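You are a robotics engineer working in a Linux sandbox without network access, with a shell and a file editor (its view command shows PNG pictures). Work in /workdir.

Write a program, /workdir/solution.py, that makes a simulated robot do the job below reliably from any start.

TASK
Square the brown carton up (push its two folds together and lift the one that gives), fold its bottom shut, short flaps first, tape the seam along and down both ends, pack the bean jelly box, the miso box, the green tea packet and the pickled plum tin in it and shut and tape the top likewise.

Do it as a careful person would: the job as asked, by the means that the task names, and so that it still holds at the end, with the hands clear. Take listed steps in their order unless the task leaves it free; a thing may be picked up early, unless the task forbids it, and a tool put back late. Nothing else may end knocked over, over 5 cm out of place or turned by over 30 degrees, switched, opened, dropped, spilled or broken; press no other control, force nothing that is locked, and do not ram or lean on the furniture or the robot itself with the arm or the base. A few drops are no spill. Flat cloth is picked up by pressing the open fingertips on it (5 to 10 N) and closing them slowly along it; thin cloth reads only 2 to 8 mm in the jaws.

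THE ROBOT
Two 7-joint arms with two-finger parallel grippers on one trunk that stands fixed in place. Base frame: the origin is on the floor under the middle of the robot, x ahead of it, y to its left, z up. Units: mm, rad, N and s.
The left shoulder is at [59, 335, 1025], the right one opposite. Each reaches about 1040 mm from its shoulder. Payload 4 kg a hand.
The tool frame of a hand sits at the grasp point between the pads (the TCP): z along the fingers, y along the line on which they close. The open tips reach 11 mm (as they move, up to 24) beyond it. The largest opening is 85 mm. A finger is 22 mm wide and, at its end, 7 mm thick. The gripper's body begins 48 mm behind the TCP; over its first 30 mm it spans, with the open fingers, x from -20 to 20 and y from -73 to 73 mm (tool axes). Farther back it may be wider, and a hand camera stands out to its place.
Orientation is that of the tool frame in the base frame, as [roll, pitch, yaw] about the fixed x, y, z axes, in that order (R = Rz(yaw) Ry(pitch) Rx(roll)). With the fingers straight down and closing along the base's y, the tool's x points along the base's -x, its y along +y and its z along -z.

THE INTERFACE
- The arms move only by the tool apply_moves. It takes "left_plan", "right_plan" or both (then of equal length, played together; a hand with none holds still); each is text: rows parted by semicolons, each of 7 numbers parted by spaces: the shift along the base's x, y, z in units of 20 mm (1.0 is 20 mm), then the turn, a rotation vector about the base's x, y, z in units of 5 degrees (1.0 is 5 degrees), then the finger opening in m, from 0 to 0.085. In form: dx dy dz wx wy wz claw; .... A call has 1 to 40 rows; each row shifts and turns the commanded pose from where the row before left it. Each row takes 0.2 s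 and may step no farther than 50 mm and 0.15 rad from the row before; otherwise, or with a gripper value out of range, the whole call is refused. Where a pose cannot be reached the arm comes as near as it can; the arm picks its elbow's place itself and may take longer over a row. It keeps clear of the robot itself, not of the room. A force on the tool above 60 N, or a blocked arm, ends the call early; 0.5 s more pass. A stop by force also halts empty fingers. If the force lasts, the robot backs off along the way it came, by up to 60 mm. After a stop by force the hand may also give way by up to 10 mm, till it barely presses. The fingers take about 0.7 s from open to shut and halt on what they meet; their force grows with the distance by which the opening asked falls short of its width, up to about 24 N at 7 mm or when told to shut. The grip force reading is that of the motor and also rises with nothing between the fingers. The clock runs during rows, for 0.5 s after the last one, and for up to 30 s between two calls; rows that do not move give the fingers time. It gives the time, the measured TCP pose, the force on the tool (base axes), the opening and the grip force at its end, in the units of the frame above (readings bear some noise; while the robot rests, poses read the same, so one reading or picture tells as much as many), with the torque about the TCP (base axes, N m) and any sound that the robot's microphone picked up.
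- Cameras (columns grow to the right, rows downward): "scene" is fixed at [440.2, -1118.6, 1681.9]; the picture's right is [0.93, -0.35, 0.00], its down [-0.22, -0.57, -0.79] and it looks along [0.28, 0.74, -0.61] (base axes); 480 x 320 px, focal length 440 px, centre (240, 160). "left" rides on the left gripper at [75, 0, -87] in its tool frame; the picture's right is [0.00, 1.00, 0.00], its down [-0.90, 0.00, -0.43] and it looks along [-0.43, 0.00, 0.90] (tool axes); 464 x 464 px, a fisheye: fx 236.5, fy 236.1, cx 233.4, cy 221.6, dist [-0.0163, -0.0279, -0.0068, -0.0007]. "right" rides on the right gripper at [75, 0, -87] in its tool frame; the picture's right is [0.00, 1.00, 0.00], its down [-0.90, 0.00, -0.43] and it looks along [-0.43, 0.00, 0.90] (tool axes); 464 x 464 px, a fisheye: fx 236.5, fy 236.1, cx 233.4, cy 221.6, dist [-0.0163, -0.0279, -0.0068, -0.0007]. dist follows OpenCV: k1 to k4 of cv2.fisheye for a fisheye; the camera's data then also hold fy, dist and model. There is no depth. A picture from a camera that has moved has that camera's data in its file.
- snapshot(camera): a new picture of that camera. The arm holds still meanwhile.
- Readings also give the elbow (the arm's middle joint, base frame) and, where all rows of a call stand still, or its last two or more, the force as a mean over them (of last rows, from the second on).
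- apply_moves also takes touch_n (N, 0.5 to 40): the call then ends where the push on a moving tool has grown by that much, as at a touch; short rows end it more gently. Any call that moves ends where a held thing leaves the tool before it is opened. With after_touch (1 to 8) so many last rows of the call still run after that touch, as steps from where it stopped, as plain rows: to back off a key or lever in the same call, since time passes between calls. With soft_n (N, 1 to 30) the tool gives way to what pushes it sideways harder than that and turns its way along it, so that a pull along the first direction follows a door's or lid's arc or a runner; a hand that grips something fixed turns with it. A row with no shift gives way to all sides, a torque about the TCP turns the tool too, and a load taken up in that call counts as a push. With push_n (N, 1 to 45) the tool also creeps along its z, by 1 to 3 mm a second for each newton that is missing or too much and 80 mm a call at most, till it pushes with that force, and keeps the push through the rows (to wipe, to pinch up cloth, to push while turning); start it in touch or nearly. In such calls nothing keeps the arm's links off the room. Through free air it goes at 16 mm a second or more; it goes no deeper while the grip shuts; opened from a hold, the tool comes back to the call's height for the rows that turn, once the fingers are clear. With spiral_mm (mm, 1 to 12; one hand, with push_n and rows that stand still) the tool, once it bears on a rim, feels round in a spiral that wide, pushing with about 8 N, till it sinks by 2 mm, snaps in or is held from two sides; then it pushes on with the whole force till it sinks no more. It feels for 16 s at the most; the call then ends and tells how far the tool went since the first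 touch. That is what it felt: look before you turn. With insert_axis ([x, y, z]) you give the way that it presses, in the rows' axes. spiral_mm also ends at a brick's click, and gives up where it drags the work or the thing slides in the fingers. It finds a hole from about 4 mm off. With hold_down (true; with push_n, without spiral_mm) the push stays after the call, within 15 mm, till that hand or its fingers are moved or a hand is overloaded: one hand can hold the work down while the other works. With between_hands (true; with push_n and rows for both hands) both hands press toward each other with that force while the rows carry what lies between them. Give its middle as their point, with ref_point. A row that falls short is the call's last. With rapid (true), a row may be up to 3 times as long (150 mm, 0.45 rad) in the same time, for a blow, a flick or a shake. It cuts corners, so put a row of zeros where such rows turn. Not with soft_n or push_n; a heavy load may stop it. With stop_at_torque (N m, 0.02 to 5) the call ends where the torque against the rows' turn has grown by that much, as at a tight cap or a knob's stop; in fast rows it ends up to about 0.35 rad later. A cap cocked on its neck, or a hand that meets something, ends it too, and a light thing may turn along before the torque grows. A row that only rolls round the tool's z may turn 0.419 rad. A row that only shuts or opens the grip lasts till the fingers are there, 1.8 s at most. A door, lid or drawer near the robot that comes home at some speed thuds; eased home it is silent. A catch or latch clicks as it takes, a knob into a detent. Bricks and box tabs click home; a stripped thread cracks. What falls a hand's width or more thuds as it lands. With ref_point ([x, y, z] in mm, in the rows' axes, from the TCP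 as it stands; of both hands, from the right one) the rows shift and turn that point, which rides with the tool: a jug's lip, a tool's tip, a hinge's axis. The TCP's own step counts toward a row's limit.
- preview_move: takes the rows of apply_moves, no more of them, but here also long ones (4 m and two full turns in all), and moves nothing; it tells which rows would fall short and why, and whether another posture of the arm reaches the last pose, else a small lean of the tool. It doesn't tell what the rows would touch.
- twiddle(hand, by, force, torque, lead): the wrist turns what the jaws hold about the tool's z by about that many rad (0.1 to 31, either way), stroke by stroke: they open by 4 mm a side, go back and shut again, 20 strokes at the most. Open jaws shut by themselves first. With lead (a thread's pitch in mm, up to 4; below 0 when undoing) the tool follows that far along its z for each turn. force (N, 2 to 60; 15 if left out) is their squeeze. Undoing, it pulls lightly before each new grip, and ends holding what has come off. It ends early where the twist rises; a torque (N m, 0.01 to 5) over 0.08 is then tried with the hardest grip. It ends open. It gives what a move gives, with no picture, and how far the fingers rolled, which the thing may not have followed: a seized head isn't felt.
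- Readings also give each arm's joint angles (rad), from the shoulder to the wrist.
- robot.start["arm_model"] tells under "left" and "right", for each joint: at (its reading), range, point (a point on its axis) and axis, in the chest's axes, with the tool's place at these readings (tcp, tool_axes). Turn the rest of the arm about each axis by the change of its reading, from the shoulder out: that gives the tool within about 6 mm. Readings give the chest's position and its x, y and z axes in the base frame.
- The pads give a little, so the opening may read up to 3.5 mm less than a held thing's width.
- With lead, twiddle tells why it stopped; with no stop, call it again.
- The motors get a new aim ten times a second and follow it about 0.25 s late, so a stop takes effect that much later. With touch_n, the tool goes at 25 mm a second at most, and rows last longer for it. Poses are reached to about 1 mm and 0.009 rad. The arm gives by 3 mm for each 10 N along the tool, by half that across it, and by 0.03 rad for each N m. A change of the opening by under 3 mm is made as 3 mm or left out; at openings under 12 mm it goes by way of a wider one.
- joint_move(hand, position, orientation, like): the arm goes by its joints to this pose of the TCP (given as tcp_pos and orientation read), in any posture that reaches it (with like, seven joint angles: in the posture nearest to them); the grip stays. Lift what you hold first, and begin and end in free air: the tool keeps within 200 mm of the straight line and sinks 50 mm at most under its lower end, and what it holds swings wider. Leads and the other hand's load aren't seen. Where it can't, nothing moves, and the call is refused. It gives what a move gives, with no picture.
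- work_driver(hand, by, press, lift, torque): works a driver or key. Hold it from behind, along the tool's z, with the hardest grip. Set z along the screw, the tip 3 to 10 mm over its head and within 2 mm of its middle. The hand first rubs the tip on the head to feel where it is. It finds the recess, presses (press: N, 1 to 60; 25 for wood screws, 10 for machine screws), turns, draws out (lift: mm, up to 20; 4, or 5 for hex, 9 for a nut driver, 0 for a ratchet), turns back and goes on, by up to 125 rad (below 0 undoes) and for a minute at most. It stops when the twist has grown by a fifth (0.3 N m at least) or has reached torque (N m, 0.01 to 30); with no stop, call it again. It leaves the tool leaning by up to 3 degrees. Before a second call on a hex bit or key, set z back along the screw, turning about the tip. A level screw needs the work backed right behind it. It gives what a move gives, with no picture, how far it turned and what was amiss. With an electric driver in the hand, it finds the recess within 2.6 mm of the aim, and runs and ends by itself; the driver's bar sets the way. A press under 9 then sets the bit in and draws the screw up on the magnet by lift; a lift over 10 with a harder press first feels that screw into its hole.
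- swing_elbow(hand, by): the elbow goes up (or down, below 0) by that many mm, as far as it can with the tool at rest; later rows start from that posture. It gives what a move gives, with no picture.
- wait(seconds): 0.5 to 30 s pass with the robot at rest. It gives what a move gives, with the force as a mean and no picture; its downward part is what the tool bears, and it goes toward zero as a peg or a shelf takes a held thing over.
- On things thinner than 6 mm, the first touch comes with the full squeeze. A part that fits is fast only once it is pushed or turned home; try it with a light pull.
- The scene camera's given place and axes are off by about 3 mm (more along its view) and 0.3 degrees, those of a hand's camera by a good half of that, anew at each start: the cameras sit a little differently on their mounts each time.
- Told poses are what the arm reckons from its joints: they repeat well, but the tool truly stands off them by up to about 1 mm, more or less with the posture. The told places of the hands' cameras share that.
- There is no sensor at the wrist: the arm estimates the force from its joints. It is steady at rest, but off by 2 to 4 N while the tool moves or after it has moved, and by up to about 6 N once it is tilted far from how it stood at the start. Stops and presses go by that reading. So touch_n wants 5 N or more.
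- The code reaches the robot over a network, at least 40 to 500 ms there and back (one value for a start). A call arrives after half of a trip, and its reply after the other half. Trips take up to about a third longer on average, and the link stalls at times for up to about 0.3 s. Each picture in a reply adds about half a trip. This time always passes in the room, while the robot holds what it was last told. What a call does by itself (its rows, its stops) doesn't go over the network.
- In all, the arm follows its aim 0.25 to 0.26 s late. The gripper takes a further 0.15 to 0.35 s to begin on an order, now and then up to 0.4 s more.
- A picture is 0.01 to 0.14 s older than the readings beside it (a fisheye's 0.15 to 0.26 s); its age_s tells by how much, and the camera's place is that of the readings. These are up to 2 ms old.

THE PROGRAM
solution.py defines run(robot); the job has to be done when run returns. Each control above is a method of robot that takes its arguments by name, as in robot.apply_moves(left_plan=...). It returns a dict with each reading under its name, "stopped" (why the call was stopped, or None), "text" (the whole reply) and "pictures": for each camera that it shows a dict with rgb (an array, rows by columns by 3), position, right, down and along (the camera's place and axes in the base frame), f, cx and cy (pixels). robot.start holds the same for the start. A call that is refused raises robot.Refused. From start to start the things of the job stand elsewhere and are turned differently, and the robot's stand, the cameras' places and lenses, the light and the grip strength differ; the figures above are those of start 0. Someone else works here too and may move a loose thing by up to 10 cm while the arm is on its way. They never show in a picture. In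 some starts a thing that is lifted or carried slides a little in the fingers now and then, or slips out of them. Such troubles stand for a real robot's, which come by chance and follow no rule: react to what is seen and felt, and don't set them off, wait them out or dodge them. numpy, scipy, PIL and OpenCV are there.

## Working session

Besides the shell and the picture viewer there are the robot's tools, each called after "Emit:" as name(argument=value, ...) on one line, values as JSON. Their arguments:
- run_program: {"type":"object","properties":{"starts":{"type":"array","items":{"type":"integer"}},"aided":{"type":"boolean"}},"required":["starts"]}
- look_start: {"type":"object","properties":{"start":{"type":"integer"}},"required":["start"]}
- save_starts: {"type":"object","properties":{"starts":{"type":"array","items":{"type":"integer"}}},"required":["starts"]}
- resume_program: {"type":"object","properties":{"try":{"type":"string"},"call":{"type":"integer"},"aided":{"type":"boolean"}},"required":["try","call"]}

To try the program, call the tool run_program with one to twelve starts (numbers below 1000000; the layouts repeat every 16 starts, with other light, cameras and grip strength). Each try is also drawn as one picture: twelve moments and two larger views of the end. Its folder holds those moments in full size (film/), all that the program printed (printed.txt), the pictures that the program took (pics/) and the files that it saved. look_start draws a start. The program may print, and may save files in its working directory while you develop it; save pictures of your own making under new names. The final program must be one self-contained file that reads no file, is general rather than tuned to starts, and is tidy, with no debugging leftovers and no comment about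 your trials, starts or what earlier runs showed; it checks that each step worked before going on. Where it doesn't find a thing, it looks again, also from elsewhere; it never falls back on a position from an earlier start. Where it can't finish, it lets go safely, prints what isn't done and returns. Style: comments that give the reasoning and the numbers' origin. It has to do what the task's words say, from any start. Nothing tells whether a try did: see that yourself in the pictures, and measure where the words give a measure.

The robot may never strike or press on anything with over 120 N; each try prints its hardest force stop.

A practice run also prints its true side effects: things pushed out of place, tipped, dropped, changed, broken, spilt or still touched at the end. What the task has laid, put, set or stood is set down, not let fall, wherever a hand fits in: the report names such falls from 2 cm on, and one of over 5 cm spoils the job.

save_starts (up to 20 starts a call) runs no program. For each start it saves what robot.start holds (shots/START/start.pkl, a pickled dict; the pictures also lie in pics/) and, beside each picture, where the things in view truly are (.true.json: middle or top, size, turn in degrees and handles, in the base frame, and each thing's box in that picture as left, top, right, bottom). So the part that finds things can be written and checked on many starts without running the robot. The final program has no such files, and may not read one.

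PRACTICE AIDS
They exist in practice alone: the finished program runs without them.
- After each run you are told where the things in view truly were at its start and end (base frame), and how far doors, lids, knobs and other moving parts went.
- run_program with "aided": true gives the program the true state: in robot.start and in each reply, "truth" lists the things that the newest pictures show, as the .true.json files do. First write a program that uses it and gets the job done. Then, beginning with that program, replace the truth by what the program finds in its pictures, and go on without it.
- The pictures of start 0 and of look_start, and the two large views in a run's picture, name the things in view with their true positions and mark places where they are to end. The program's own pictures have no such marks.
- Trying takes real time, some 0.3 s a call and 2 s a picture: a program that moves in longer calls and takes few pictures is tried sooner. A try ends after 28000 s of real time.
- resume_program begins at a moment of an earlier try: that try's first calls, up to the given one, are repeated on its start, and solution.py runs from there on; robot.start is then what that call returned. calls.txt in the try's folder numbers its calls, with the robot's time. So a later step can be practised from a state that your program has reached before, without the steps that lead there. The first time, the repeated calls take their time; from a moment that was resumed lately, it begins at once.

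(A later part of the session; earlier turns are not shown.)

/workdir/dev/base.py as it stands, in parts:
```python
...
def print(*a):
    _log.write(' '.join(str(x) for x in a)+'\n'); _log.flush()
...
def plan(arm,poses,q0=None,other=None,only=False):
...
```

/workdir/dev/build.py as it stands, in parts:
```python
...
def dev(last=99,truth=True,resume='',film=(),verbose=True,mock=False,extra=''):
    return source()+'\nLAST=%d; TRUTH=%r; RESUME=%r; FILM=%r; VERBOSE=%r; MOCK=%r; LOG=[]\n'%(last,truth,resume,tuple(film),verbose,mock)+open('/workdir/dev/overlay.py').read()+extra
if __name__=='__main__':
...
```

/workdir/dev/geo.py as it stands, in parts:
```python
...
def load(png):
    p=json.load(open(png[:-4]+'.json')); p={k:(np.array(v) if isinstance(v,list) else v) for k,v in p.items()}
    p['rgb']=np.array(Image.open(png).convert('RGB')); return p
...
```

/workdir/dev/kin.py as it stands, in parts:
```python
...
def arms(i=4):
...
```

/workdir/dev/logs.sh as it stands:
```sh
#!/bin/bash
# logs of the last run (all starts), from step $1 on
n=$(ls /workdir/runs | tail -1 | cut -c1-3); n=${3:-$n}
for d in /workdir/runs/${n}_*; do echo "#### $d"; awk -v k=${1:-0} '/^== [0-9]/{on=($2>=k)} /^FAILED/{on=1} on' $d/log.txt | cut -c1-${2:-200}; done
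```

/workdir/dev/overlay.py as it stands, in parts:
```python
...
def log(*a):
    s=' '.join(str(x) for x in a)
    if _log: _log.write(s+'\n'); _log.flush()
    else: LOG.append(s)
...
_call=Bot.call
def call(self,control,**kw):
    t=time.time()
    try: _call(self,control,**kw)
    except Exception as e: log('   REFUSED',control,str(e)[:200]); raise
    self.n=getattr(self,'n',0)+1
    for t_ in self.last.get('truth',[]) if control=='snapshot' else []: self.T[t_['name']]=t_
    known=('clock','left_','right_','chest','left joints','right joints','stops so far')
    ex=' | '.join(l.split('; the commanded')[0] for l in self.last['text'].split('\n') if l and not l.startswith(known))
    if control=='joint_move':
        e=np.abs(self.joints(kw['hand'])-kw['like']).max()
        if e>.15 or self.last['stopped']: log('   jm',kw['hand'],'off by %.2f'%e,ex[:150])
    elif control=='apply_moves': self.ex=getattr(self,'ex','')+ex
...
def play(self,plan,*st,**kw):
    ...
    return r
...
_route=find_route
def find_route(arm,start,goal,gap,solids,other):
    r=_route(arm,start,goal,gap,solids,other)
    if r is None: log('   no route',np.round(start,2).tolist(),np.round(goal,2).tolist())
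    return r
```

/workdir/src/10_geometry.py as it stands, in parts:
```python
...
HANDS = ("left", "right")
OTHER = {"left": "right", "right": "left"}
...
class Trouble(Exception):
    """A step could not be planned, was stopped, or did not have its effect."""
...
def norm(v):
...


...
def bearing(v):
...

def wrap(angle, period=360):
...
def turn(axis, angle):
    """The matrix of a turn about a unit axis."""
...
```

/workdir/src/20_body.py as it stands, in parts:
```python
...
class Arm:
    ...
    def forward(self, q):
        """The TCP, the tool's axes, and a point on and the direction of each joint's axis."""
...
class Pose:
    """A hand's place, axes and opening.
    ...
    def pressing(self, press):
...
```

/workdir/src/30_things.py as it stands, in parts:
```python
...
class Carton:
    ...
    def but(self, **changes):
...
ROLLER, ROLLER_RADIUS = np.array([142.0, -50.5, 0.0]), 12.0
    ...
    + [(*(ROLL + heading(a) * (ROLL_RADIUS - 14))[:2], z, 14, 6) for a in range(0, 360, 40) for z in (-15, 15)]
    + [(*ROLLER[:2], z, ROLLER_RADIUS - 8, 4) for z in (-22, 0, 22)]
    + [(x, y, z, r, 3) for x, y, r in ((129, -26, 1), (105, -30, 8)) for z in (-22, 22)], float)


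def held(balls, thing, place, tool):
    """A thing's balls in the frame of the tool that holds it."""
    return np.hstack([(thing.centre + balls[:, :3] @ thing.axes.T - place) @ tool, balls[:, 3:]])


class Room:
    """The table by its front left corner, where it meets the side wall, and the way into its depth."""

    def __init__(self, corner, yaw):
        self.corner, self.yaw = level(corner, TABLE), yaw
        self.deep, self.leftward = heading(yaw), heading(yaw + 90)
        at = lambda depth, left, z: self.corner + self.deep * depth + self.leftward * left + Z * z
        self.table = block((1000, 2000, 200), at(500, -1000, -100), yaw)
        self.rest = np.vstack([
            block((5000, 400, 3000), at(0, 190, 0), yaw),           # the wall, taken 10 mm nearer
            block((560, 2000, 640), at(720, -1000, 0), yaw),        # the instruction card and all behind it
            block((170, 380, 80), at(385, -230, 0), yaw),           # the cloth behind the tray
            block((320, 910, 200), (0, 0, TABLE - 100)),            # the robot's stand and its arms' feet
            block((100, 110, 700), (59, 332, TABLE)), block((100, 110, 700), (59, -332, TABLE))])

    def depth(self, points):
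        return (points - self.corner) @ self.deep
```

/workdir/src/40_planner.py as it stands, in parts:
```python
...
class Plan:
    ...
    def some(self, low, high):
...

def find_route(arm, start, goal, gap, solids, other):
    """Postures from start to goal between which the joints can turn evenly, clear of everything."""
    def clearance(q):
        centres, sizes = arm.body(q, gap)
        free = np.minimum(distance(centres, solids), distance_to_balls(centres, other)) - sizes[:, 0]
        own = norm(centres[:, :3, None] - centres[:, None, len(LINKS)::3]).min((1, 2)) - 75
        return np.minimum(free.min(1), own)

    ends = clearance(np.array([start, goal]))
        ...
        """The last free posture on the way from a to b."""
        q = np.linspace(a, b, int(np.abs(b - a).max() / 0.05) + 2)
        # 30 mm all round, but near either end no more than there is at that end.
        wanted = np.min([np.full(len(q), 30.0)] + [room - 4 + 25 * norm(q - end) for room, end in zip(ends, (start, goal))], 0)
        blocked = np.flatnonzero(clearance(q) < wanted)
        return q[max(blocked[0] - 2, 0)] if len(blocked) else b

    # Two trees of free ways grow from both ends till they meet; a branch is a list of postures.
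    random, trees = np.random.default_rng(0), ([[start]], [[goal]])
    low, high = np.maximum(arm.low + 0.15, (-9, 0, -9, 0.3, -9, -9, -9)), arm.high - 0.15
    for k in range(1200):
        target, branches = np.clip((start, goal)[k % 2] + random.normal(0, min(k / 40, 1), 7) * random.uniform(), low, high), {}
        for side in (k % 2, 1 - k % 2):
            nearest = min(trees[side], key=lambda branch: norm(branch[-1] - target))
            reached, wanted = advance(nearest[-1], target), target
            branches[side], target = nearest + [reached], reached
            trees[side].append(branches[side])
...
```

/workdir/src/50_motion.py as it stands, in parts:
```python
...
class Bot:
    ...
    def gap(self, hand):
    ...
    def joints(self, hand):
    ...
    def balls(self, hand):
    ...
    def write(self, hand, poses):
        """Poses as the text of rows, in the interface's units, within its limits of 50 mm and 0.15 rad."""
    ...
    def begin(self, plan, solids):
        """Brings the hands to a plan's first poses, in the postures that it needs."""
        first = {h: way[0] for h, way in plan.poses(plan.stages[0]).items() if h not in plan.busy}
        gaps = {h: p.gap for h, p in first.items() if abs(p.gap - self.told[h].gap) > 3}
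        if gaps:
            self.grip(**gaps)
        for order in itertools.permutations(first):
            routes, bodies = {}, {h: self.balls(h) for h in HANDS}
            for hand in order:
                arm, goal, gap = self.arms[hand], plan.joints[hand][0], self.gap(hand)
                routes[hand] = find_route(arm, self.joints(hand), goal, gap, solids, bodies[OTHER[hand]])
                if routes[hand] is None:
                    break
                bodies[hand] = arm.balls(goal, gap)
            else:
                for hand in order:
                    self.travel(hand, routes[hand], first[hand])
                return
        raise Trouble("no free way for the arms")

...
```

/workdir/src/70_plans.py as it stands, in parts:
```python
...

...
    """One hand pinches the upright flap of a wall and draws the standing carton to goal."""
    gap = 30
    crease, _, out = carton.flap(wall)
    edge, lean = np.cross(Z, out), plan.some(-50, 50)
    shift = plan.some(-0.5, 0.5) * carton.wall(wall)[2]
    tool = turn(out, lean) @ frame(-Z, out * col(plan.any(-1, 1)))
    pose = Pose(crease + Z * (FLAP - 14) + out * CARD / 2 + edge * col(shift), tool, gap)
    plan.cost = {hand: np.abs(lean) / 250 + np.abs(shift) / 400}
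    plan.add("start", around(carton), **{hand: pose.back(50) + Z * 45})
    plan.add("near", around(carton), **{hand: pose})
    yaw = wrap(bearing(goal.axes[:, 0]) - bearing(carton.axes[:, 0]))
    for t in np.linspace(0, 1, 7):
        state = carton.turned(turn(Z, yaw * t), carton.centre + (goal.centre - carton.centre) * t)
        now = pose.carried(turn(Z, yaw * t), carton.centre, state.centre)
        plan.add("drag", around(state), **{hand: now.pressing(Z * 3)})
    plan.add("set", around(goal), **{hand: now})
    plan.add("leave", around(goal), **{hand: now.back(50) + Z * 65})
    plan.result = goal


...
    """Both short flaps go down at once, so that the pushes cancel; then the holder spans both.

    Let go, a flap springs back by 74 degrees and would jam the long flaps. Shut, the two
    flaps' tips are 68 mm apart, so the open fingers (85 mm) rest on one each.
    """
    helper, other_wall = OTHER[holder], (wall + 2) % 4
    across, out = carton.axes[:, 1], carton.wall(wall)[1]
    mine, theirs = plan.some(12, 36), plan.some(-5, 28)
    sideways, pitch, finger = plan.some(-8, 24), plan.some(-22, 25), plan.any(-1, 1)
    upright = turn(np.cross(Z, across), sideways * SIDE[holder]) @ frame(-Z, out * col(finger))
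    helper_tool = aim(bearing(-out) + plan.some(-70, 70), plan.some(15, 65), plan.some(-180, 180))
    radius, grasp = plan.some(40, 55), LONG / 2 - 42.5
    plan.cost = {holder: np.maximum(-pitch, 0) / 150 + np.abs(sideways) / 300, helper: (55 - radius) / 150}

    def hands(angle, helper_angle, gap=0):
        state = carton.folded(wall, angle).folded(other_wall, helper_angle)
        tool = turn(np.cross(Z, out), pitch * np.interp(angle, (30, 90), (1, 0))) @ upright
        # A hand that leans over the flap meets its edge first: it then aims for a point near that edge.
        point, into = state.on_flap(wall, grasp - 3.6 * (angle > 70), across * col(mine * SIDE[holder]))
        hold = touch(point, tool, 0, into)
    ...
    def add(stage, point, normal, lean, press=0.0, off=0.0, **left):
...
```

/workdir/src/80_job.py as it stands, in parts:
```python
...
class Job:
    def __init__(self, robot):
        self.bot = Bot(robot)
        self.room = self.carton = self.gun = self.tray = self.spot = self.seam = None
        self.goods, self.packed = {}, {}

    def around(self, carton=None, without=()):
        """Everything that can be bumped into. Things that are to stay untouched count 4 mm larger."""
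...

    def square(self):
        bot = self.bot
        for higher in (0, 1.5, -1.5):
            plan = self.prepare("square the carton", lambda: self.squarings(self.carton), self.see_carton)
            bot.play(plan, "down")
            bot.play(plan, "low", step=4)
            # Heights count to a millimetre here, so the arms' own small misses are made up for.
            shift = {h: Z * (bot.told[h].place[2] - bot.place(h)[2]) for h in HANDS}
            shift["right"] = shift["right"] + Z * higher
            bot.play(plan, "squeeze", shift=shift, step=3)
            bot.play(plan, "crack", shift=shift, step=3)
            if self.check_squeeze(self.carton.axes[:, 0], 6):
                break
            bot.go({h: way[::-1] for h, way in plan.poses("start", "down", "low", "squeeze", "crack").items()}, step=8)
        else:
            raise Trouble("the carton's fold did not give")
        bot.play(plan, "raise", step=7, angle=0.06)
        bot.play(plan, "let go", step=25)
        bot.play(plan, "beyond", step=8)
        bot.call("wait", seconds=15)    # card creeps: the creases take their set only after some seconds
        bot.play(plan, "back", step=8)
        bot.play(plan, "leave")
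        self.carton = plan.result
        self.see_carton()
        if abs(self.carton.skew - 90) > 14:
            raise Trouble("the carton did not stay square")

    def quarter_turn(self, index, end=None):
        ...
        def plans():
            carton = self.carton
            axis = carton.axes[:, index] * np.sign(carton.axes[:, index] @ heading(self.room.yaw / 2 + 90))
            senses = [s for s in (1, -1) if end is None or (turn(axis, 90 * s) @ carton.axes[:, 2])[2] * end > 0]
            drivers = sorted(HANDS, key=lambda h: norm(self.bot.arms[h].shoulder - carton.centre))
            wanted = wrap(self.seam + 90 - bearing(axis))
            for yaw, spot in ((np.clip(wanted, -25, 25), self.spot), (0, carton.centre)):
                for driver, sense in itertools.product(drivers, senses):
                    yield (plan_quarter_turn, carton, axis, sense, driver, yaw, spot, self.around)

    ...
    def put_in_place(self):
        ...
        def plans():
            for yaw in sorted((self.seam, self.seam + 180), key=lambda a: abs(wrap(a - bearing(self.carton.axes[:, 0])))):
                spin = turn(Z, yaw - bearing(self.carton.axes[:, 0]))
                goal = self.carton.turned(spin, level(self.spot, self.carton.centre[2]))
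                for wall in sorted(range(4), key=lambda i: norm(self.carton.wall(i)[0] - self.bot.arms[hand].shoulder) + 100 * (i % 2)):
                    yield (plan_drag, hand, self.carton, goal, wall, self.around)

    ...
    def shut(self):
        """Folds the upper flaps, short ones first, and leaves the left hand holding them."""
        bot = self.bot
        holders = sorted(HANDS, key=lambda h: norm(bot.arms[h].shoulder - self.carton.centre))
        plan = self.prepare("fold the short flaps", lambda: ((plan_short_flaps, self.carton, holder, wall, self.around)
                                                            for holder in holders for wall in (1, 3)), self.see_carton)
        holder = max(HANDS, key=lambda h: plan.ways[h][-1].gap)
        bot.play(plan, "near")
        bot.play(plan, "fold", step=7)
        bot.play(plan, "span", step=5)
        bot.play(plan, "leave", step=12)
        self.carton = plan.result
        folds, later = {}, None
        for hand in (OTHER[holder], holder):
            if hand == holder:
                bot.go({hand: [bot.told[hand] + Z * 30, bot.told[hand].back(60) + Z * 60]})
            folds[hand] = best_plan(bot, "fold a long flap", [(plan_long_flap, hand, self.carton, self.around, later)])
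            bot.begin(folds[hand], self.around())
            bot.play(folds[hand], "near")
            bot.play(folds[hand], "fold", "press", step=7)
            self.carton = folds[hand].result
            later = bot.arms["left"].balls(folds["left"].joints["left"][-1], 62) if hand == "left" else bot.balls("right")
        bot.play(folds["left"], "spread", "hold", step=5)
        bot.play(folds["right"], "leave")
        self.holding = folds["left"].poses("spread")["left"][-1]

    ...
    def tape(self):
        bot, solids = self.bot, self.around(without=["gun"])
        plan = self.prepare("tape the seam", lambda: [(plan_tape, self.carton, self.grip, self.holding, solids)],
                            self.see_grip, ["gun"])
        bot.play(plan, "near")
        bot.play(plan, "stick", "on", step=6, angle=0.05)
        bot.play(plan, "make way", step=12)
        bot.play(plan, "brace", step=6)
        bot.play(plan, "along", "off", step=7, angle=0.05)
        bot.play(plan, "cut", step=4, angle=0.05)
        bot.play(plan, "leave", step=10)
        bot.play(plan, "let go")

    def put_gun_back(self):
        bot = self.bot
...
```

```bash
cd /workdir; dev/logs.sh 4 170
```

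```text
#### /workdir/runs/029_start1
== 4 stand the carton bottom up  call 27  t=90
 plan turn the carton =1.00 1.00 1s ['r az-106 ln45', 'l az95 ln76']
   28    92           R e[-1  0  0] F[ 1 -2  1] g60 
   36   108 near      R e[0 1 1] F[ 1 -2  4] g60 L e[0 0 0] F[ 0 -1  5] g0 
   37   110 take      R e[ 0 -6  0] F[ -4 -11   3] g60 L e[ 3  7 -1] F[2 9 5] g0 
   38   116 turn      R e[-1 -4 -1] F[-4 -9  2] g60 L e[4 8 1] F[6 7 4] g0 
      ## ('turn',) lewa=85.7 [565.0, -31.0, 897.0] tilt 89
   40   119 set       R e[0 0 0] F[ 2 -1  3] g60 L e[0 1 0] F[ 1 -1  4] g0 
   41   121 leave     R e[0 0 1] F[ 2 -1  0] g60 L e[0 1 0] F[0 0 4] g0 
   carton off by [ 0.9  1.  -0.4] 0.3 deg lewa=86.7
== 5 put it in place  call 43  t=121
 plan move the carton =1.00 1.00 0s ['r az-68 ln1']
   46   128           R e[0 0 1] F[ 1 -2  0] g30 
   54   144 near      R e[0 0 0] F[1 0 0] g30 
   55   145           R e[0 0 0] F[0 0 0] g4 
   56   151 drag+set  R e[0 1 0] F[-1  0  0] g4 
   57   152           R e[0 1 0] F[-1  0  0] g30 
   58   154 leave     R e[-1  1  1] F[ 0 -2 -1] g30 
   carton off by [ 4.5 -3.7  0. ] 0.0 deg lewa=82.4
== 6 shut the bottom  call 60  t=154
 plan fold the short flaps =0.66 -0.54>-0.04>0.11>0.66 reach:left>reach:left reach:left>reach:left reach:left>reach:left 10s ['r az-129 ln16', 'l az126 ln64']
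      why: 0.66 apart leave20 [ 7  3 19]-[ -7  67 -40]
   61   167           R e[-1  1  0] F[ 0 -2 -1] g0 
   70   188 near      R e[0 0 0] F[ 0 -1  2] g0 L e[ 0  0 -1] F[-1  1  4] g0 
   71   193 fold      R e[ 13 -12  22] F[ 15 -17  29] g0 L e[-2  2 16] F[-12  12  27] g0 
      ## ('fold',) lebofl=59.6 ribofl=69.7 lewa=76.6 frbofl=-19.5 babofl=-32.1 frtofl=-2.7 batofl=5.1 [579.0, -143.0, 866.0] tilt 90
   73   196 span      R e[ 11 -13  17] F[ 11 -17  23] g86 L e[ 2  4 20] F[-9 13 32] g0 
      ## ('span',) lebofl=67.8 frbofl=-21.7 lewa=79.6 ribofl=73.2 babofl=-30.8 frtofl=-3.2 batofl=6.6 [581.0, -144.0, 866.0] tilt 90
   75   200 leave     R e[0 1 3] F[ 0 -2  6] g86 L e[-1  0  0] F[-2  0  3] g0 
 plan fold a long flap =1.00 1.00 1s ['l az90 ln56']
   78   207 near      L e[0 1 0] F[2 2 5] g0 
   79   212 fold+pres L e[1 1 2] F[3 3 6] g0 
      ## ('fold', 'press') babofl=1.8 ribofl=87 lebofl=48 frbofl=-5.5 lewa=88 batofl=-2.3 frtofl=5.9 [528.0, -196.0, 866.0] tilt 90
   81   215           R e[0 0 0] F[ 1 -1 -1] g85 
 plan fold a long flap =1.00 1.00 0s ['r az-136 ln35']
   82   217           R e[0 0 0] F[ 1 -1 -1] g0 
   86   224 near      R e[ 0  0 -1] F[ 1 -1  2] g0 
   87   229 fold+pres R e[-1 -5 14] F[ -7 -13  28] g0 
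      ## ('fold', 'press') babofl=-1.5 ribofl=51.8 lebofl=35.9 batofl=7.3 lewa=85.7 frtofl=-1.7 [520.0, -180.0, 866.0] tilt 90
   89   233 spread+ho L e[12 14  8] F[15 16 16] g64 
      ## ('spread', 'hold') babofl=3 ribofl=53.6 frbofl=3.5 lebofl=36.1 lewa=90.1 frtofl=3.4 [520.0, -188.0, 866.0] tilt 90
   91   236 leave     R e[0 0 0] F[0 0 0] g0 heard: thud
== 7 take the tape gun  call 91  t=236
 plan tape the seam =0.61 0.61>0.61>0.61>0.61 0.61>0.61>0.61>0.61 0.51>0.51>0.51>0.51 47s ['r az-146 ln65', 'l az97 ln56']
      why: 0.38 r off40 [171  32  85] s9 ; 0.67 r ease on18[-0.7  0.5 -1.3  1.9 -1.2 -0.2 -0.9]
 plan take the tape gun =1.00 1.00 0s ['r az-169 ln30']
   92   267           R e[0 0 0] F[ 0 -1  0] g50 
   98   281 near      R e[0 0 0] F[ 0 -1  2] g50 
   99   282 on        R e[0 0 0] F[ 1 -1  2] g50 
      ## ('on',)  [421.0, -192.0, 113.0] tilt 95
  101   285           R e[0 0 1] F[ 1 -2  2] g22 
  102   289 up        R e[0 0 0] F[ 0 -2 -5] g22 
   grip: gun centre in tool [ 41.  -17.   31.1] expected [ 41.6 -18.   24. ] yaw/tilt 11.0 9 gap 22.1
   pivoted by -7.2
== 8 tape the bottom  call 103  t=289
 plan tape the seam =0.61 0.61>0.61>0.61>0.61 16s ['r az-142 ln54', 'l az97 ln56']
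      why: 0.61 r on7 [151  32 114] s15 ; 0.74 r reach start0 ; 0.77 r ease along30[-0.4  0.3 -1.1  2.  -1.7 -0.2 -0.7]
   REFUSED joint_move it found no way there; nothing moved
FAILED 8 tape the bottom Refused('it found no way there; nothing moved') ^^^^
              orientation=Rotation.from_matrix(tool).as_euler("xyz").tolist())
              ^^^^^^^^^^^^^^^^^^^^^^^^^^^^^^^^^^^^^^^^^^^^^^^^^^^^^^^^^^^^^^^^
  File "solution.py", line 1508, in call
    try: _call(self,control,**kw)
         ~~~~~^^^^^^^^^^^^^^^^^^^
  File "solution.py", line 693, in call
    self.last = {**self.last, **getattr(self.robot, control)(**arguments)}
                                ~~~~~~~~~~~~~~~~~~~~~~~~~~~~^^^^^^^^^^^^^
           ~~~~~~~~~~~~^^
Refused: it found no way there; nothing moved

#### /workdir/runs/029_start4
== 4 stand the carton bottom up  call 29  t=95
 plan turn the carton =1.00 1.00 1s ['r az-123 ln48', 'l az89 ln35']
   30    97           R e[ 1 -1  0] F[-2  0  1] g60 
   37   109 near      R e[0 0 0] F[-3 -2  2] g60 L e[0 0 0] F[ 0 -1  0] g0 
   38   111 take      R e[ 1 -6 -1] F[ -4 -10   2] g60 L e[2 7 0] F[ 0  9 -1] g0 
   39   118 turn      R e[-1 -4 -1] F[-7 -8  0] g60 L e[ 3  7 -1] F[4 8 1] g0 
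      ## ('turn',) lewa=89.6 [556.0, 25.0, 893.0] tilt 89
   41   121 set       R e[0 1 0] F[-3 -1  1] g60 L e[ 0  0 -1] F[-1 -1  0] g0 
   42   123 leave     R e[0 0 1] F[-4  0  1] g60 L e[ 0 -1 -1] F[-1  1  0] g0 
   carton off by [ 1.3  0.6 -0.3] 0.4 deg lewa=90.3
== 5 put it in place  call 44  t=123
 plan move the carton =0.85 0.83>0.81>0.85 1s ['r az-59 ln0']
   46   128           R e[0 1 0] F[-4  0  0] g30 
   52   138 near      R e[0 1 0] F[0 0 0] g30 
   53   140           R e[0 1 0] F[1 0 0] g4 
   54   145 drag+set  R e[0 1 0] F[-1  0  0] g4 
   55   147           R e[0 1 0] F[-2  0 -1] g30 
   56   149 leave     R e[ 0  1 -1] F[-1  0  0] g30 
   carton off by [ 8.7 -4.7 -0. ] 0.1 deg lewa=82.7
== 6 shut the bottom  call 58  t=149
 plan fold the short flaps =0.33 -0.52>0.10>0.33>0.29 reach:left>reach:left reach:left>reach:left room:right>room:right 12s ['r az-120 ln15', 'l az135 ln23']
      why: 0.33 apart leave19 [  7 -55 -63]-[-42  15 -93] ; 0.98 r leave19 [   0    0 -102] s9 ; 0.98 l span12 [-42  15 -93] s15
   59   163           R e[0 1 0] F[-1  0  0] g0 
   67   179 near      R e[0 0 1] F[-1 -1  0] g0 L e[0 0 0] F[-1  0  0] g0 
   68   184 fold      R e[ 13 -12  21] F[ 15 -10  19] g0 L e[-6  2 14] F[-22  11  25] g0 
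      ## ('fold',) lebofl=69 ribofl=70.1 frbofl=-27.1 lewa=78.1 babofl=-29 [591.0, -74.0, 866.0] tilt 90
   70   188 span      R e[ 13 -11  16] F[ 10 -12  16] g86 L e[-2  3 19] F[-15  11  29] g0 
      ## ('span',) lebofl=75.2 frbofl=-28.8 ribofl=73.2 lewa=81.4 babofl=-24.6 frtofl=-2.5 batofl=5.1 [597.0, -74.0, 866.0] tilt 90
   72   192 leave     R e[ 2 -1  6] F[ 1 -1  8] g87 L e[1 1 0] F[-1 -1 -1] g0 
 plan fold a long flap =1.00 1.00 0s ['l az95 ln45']
   75   197 near      L e[2 2 0] F[1 4 2] g0 
   76   203 fold+pres L e[12  6 29] F[ 6 11 43] g0 
      ## ('fold', 'press') babofl=45.1 ribofl=88.6 lebofl=84 frbofl=-10.1 lewa=87.4 batofl=-2.2 frtofl=18.9 [564.0, -105.0, 862.0] tilt 89
   78   205           R e[ 1 -1  0] F[-2  1 -1] g85 
 plan fold a long flap =1.00 1.00 0s ['r az-120 ln51']
   79   207           R e[ 0 -1 -1] F[-2  1 -1] g0 
   83   214 near      R e[ 1 -1  4] F[-1 -2  9] g0 
   84   220 fold+pres R e[-2 -2 17] F[-12  -8  29] g0 
      ## ('fold', 'press') babofl=4.1 ribofl=64.1 lebofl=51.9 frbofl=4.3 lewa=90 batofl=4.6 [537.0, -133.0, 866.0] tilt 90
   86   223 spread+ho L e[21 18 14] F[24 18 20] g62 
      ## ('spread', 'hold') babofl=5 ribofl=64.5 frbofl=3.6 lebofl=52 lewa=89.3 batofl=-2.4 frtofl=12.3 [532.0, -140.0, 865.0] tilt 89
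   88   226 leave     R e[-1 -1  0] F[-3  0  0] g0 
== 7 take the tape gun  call 88  t=226
 plan tape the seam =0.69 0.68>0.69>0.69>0.69 0.69>0.69>0.69>0.69 0.55>0.55>0.55>0.56 47s ['r az-131 ln62', 'l az103 ln45']
      why: 0.41 r off42 [158   8  81] s9 ; 0.70 r reach start0 ; 0.87 r ease cut46[ 2.1  1.2  1.6  2.4 -2.7  0.9 -0.5]
 plan take the tape gun =1.00 1.00 0s ['r az172 ln30']
   89   258           R e[-1  0 -1] F[-3  0  1] g50 
   jm right off by 1.41 
  101   294 near      R e[0 0 0] F[0 1 0] g50 
  102   296 on        R e[0 1 0] F[-1  0  0] g50 
      ## ('on',) babofl=4.3 batofl=-1.3 lebofl=51.8 lewa=89.8 ribofl=55.3 [485.0, -235.0, 866.0] tilt 90
  104   297           R e[0 0 0] F[-1  0  0] g22 
  105   302 up        R e[0 0 1] F[-2 -1 -3] g22 
   grip: gun centre in tool [ 39.9 -17.8  30.7] expected [ 41.6 -18.   24. ] yaw/tilt -8.0 10 gap 22.1
   pivoted by -7.5
== 8 tape the bottom  call 106  t=302
 plan tape the seam =0.69 0.69>0.69>0.69>0.69 15s ['r az-140 ln57', 'l az103 ln45']
      why: 0.69 r off39 [164  32  98] s9 ; 0.80 r reach start0 ; 0.83 apart along32 [ 87  12 -91]-[ 64 -66  68]
   jm right off by 0.18 
   grip: gun centre in tool [ 38.7 -16.1  31.2] expected [ 38.1 -18.   29.3] yaw/tilt 91.0 93 gap 22.1
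  119   350 near      R e[1 0 0] F[-3 -1 -3] g22 L e[0 0 0] F[-1  0 -1] g62 
  120   359 stick+on  R e[0 1 1] F[-3 -1 -3] g22 L e[0 0 0] F[0 0 0] g62 
      ## ('stick', 'on') babofl=4.3 batofl=-1.3 lebofl=51.8 lewa=89.8 ribofl=55.3 frbofl=-2.3 [485.0, -235.0, 866.0] tilt 90
  122   361 make way  R e[0 0 0] F[-3 -1 -3] g22 L e[0 0 0] F[-1 -2  2] g0 
  123   363 brace     R e[0 0 0] F[-3 -1 -3] g22 L e[ 0 -1  0] F[0 0 3] g0 
  125   377 along+off R e[0 0 1] F[-1  0 -2] g22 L e[ 0 -1  0] F[0 0 2] g0 
      joints of right off plan by 2.46 [0.66, 0.55, -0.76, 2.23, 2.14, 1.18, 1.67] [2.18, 1.15, 1.71, 2.28, 0.84, -0.6, 2.32]
      ## ('along', 'off') babofl=4.3 batofl=-1.3 lebofl=51.8 ribofl=55.3 lewa=89.8 [485.0, -235.0, 866.0] tilt 90
  127   381 cut       R e[0 0 1] F[-3  0 -3] g22 L e[0 0 0] F[0 0 2] g0 
      joints of right off plan by 2.37 [0.76, 0.66, -0.72, 2.26, 2.17, 1.31, 1.58] [2.17, 1.27, 1.65, 2.3, 0.73, -0.65, 2.31]
      ## ('cut',) babofl=4.3 batofl=-1.3 lebofl=51.8 lewa=89.8 ribofl=55.3 [485.0, -235.0, 866.0] tilt 90
  129   386 leave     R e[ 0 -1  0] F[-3  0 -3] g22 L e[0 0 0] F[0 0 2] g0 
      joints of right off plan by 2.53 [0.3, 0.16, -0.86, 2.0, 1.5, 0.47, 2.12] [2.31, 0.41, 1.67, 2.04, 1.85, -0.26, 1.58]
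  130   388 let go    R e[0 0 0] F[-3  0 -2] g22 L e[0 0 0] F[-1  0 -1] g0 
      joints of right off plan by 2.52 [0.3, 0.16, -0.86, 2.0, 1.51, 0.47, 2.12] [2.31, 0.41, 1.66, 2.05, 1.85, -0.26, 1.59]
== 9 put the tape gun back  call 130  t=388
   grip: gun centre in tool [ 39.4 -16.6  30.5] expected [ 38.1 -18.   29.3] yaw/tilt -25.0 92 gap 22.1
 plan put the tape gun back =1.00 1.00 0s ['r az172 ln37']
  142   418           R e[0 0 1] F[-2  1 -4] g22 
  143   419           R e[1 0 2] F[-1 -1 -2] g22 
  144   422           R e[0 1 1] F[-1 -1 -1] g50 
  145   424           R e[0 0 1] F[ 0 -1  0] g50 
== END call 145 t=424 
```

```bash
cd /workdir && python3 - <<'E'
p='src/30_things.py'; s=open(p).read()
s=s.replace("[(*ROLLER[:2], z, ROLLER_RADIUS - 8, 4) for","[(*ROLLER[:2], z, 0, 4) for")
s=s.replace("    + [(x, y, z, r, 3) for x, y, r in ((129, -26, 1), (105, -30, 8)) for z in (-22, 22)], float)","    + [(x, y, z, r, 2) for x, y, r in ((128, -27, 0), (105, -30, 8)) for z in (-22, 22)], float)")
a=s.index("def held("); b=s.index("class Room")
s=s[:a]+s[b:]
open(p,'w').write(s)
p='src/70_plans.py'; s=open(p).read()
s=s.replace('''    plan.add("set", around(goal), **{hand: now})
''','''    # The table's friction holds a soft carton askew by up to 8 degrees; a dying shake lets it spring square.
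    for swing in (30, -25, 20, -16, 12, -8, 4, 0) if soft else ():
        way = turn(Z, yaw) @ edge * swing
        plan.add("drag", around(goal.but(centre=goal.centre + way)), **{hand: (now + way).pressing(Z * 3)})
    plan.add("set", around(goal), **{hand: now})
''')
s=s.replace("def plan_drag(plan, hand, carton, goal, wall, around):","def plan_drag(plan, hand, carton, goal, wall, soft, around):")
s=s.replace("def plan_short_flaps(plan, carton, holder, wall, around):","def plan_short_flaps(plan, carton, holder, wall, soft, around):")
s=s.replace('''    mine, theirs = plan.some(12, 36), plan.some(-5, 28)
''','''    mine, theirs = (plan.some(18, 21), plan.some(-19, -13)) if soft else (plan.some(18, 34), plan.some(-20, 25))
''')
s=s.replace("radius, grasp = plan.some(40, 55),","radius, grasp = plan.some(26, 55),")
s=s.replace("plan.some(-70, 70), plan.some(15, 65), plan.some(-180, 180))\n    radius","plan.some(-60, 60), plan.some(25, 72), plan.some(-180, 180))\n    radius")
s=s.replace('''so the open fingers (85 mm) rest on one each.
''','''so the open fingers (85 mm) rest on one each.
    The holder keeps to its own side of the seam, out of the first long flap's way. While the carton
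    is soft, the helper pushes on that side too, as two pushes out of line would shear it.
''')
open(p,'w').write(s)
p='src/80_job.py'; s=open(p).read()
s=s.replace("self.goods, self.packed = {}, {}","self.goods, self.packed, self.soft = {}, {}, True")
s=s.replace("goal, wall, self.around)","goal, wall, self.soft, self.around)").replace("holder, wall, self.around)","holder, wall, self.soft, self.around)")
s=s.replace('''            wanted = wrap(self.seam + 90 - bearing(axis))
''','''            wanted = wrap(self.seam + 90 * index - bearing(axis), 180)
''')
s=s.replace('''        bot.play(plan, "fold", step=7)
''','''        bot.play(plan, "fold", step=7)
        if not self.check_there(HANDS, 8):
            raise Trouble("the short flaps jammed")
''')
s=s.replace('''        bot.play(plan, "let go")
''','''        bot.play(plan, "let go")
        self.soft = False
''')
s=s.replace('''    def square(self):''','''    def check_there(self, hands, slack):
        """Whether nothing keeps these hands more than slack mm from where they were told to be."""
        return all(norm(self.bot.place(h) - self.bot.told[h].place) < slack for h in hands)

    def square(self):''')
open(p,'w').write(s)
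p='src/40_planner.py'; s=open(p).read()
s=s.replace("def find_route(arm, start, goal, gap, solids, other):","def find_route(arm, start, goal, gap, solids, other, seed):")
s=s.replace("np.random.default_rng(0), ([[start]], [[goal]])","np.random.default_rng(seed), ([[start]], [[goal]])")
open(p,'w').write(s)
p='src/50_motion.py'; s=open(p).read()
a=s.index("        for order in itertools.permutations(first):")
s=s[:a]+'''        for attempt in range(6):
            for hand in list(first)[::(1, -1)[attempt % 2]]:
                route = find_route(self.arms[hand], self.joints(hand), plan.joints[hand][0], self.gap(hand),
                                   solids, self.balls(OTHER[hand]), attempt)
                if route and self.travel(hand, route, first[hand], 0.9 / (1 + attempt / 2)):
                    del first[hand]
            if not first:
                return
        raise Trouble("no free way for the arms")

    def travel(self, hand, route, end, stride):
        """Tells whether the arm kept to the route. joint_move finds no long ways, so it gets strides of some rad."""
        for start, goal in zip(route, route[1:]):
            for q in np.linspace(start, goal, int(np.abs(goal - start).max() / stride) + 2)[1:]:
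                place, tool = (a[0] for a in self.arms[hand].forward(q[None])[:2])
                if np.allclose(q, route[-1]):
                    place, tool = end.place, end.tool
                try:
                    self.call("joint_move", hand=hand, position=place.tolist(), like=q.tolist(),
                              orientation=Rotation.from_matrix(tool).as_euler("xyz").tolist())
                except self.robot.Refused:
                    return False
                if self.last["stopped"]:
                    self.told[hand] = Pose(self.place(hand), self.tool(hand), self.told[hand].gap)
                    raise Trouble("an arm was stopped on its way: %s" % self.last["stopped"])
                self.told[hand] = Pose(place, tool, self.told[hand].gap)
                if np.abs(self.joints(hand) - q).max() > 0.35:
                    return False
        return True
'''
open(p,'w').write(s)
p='dev/overlay.py'; s=open(p).read()
s=s.replace("def find_route(arm,start,goal,gap,solids,other):\n    r=_route(arm,start,goal,gap,solids,other)","def find_route(arm,start,goal,*a):\n    r=_route(arm,start,goal,*a)")
s=s.replace("    t=time.time()\n    try: _call(self,control,**kw)\n    except Exception as e: log('   REFUSED',control,str(e)[:200]); raise","    q0=np.round(self.joints(kw['hand']),2).tolist() if 'hand' in kw else 0\n    try: _call(self,control,**kw)\n    except Exception as e: log('   REFUSED',control,str(e)[:60],kw.get('hand'),q0,np.round(kw.get('like',0),2).tolist()); raise")
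s=s.replace("'off by %.2f'%e,ex[:150])","'off by %.2f'%e,q0,np.round(kw['like'],2).tolist(),np.round(self.joints(kw['hand']),2).tolist(),ex[:150])")
open(p,'w').write(s)
E
python3 - <<'E'
import pickle; m=pickle.load(open('/workdir/shots/0/start.pkl','rb'))['arm_model']; print(m['left']['range'], m['right']['range'])
E
grep -n "joint_move" runs/029_start4/calls.txt | sed -n '30,42p' | cut -c1-250; python3 dev/mock.py 4,1 9;  grep -A1 "short" tmp/mock{4,1}.txt
```

```text
[[-3.05433, 3.05433], [-2.19911, 2.19911], [-3.05433, 3.05433], [0.03491, 2.53073], [-3.05433, 3.05433], [-2.04204, 2.04204], [-3.05433, 3.05433]] [[-3.05433, 3.05433], [-2.19911, 2.19911], [-3.05433, 3.05433], [0.03491, 2.53073], [-3.05433, 3.05433], [-2.04204, 2.04204], [-3.05433, 3.05433]]
91:91 263.9 s joint_move
92:92 266.8 s joint_move
93:93 269.8 s joint_move
94:94 272.1 s joint_move
95:95 274.1 s joint_move
96:96 280.6 s joint_move
97:97 286.4 s joint_move
98:98 289.0 s joint_move
99:99 291.8 s joint_move
107:107 321.5 s joint_move
108:108 324.2 s joint_move
109:109 326.1 s joint_move
110:110 328.9 s joint_move
 4 spot [618.5 -13.2 740. ] -30.0  | == END call 93 t=306  (61s)
 1 spot [621. -85. 740.] -39.0  | FAILED 6 shut the bottom Trouble("no way to fold the short flaps (out of the left arm's reach)")  (38s)
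      PLAN FAIL fold the short flaps ['-1.28', 'reach:left>reach:left', 'reach:left>reach:left', 'reach:left>reach:left']
           why: -1.28 apart leave20 [-7  3 19]-[ -7  67 -40] ; 0.70 r leave19 [   0    0 -102] s9
           why: right reach 2500 ; left reach 0
           why: left reach 0 ; right reach 1764
           why: left reach 0 ; right reach 121 fold10 21 b[  7 -25 -27] s12 fold11 6 b[   0    0 -102] s9
tmp/mock4.txt: plan fold the short flaps =0.67 -0.24>-0.20>0.66>0.67 reach:left>reach:left reach:left>reach:left reach:right>room:right 23s ['r az-119 ln9', 'l az117 ln52']
tmp/mock4.txt-      why: 0.67 r fold4 [ 7 -3 19] s12 ; 0.71 r reach start0 ; 0.75 apart span18 [  7 -25 -27]-[  7 -67 -40]
--
tmp/mock1.txt: PLAN FAIL fold the short flaps ['-1.28', 'reach:left>reach:left', 'reach:left>reach:left', 'reach:left>reach:left']
tmp/mock1.txt-      why: -1.28 apart leave20 [-7  3 19]-[ -7  67 -40] ; 0.70 r leave19 [   0    0 -102] s9
--
tmp/mock1.txt:FAILED 6 shut the bottom Trouble("no way to fold the short flaps (out of the left arm's reach)") 
```

```bash
cd /workdir; wc -l src/*.py dev/*.py; ls
```

```text
   131 src/10_geometry.py
   172 src/20_body.py
   147 src/30_things.py
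   203 src/40_planner.py
   124 src/50_motion.py
    65 src/60_vision.py
   370 src/70_plans.py
   288 src/80_job.py
   285 dev/base.py
    28 dev/base0.py
    11 dev/build.py
    42 dev/geo.py
    25 dev/kin.py
    49 dev/mock.py
    19 dev/mont.py
   208 dev/overlay.py
    16 dev/plan_view.py
    26 dev/room.py
  2209 total
__pycache__
dev
pics
runs
shots
solution.py
src
start0
tmp
```

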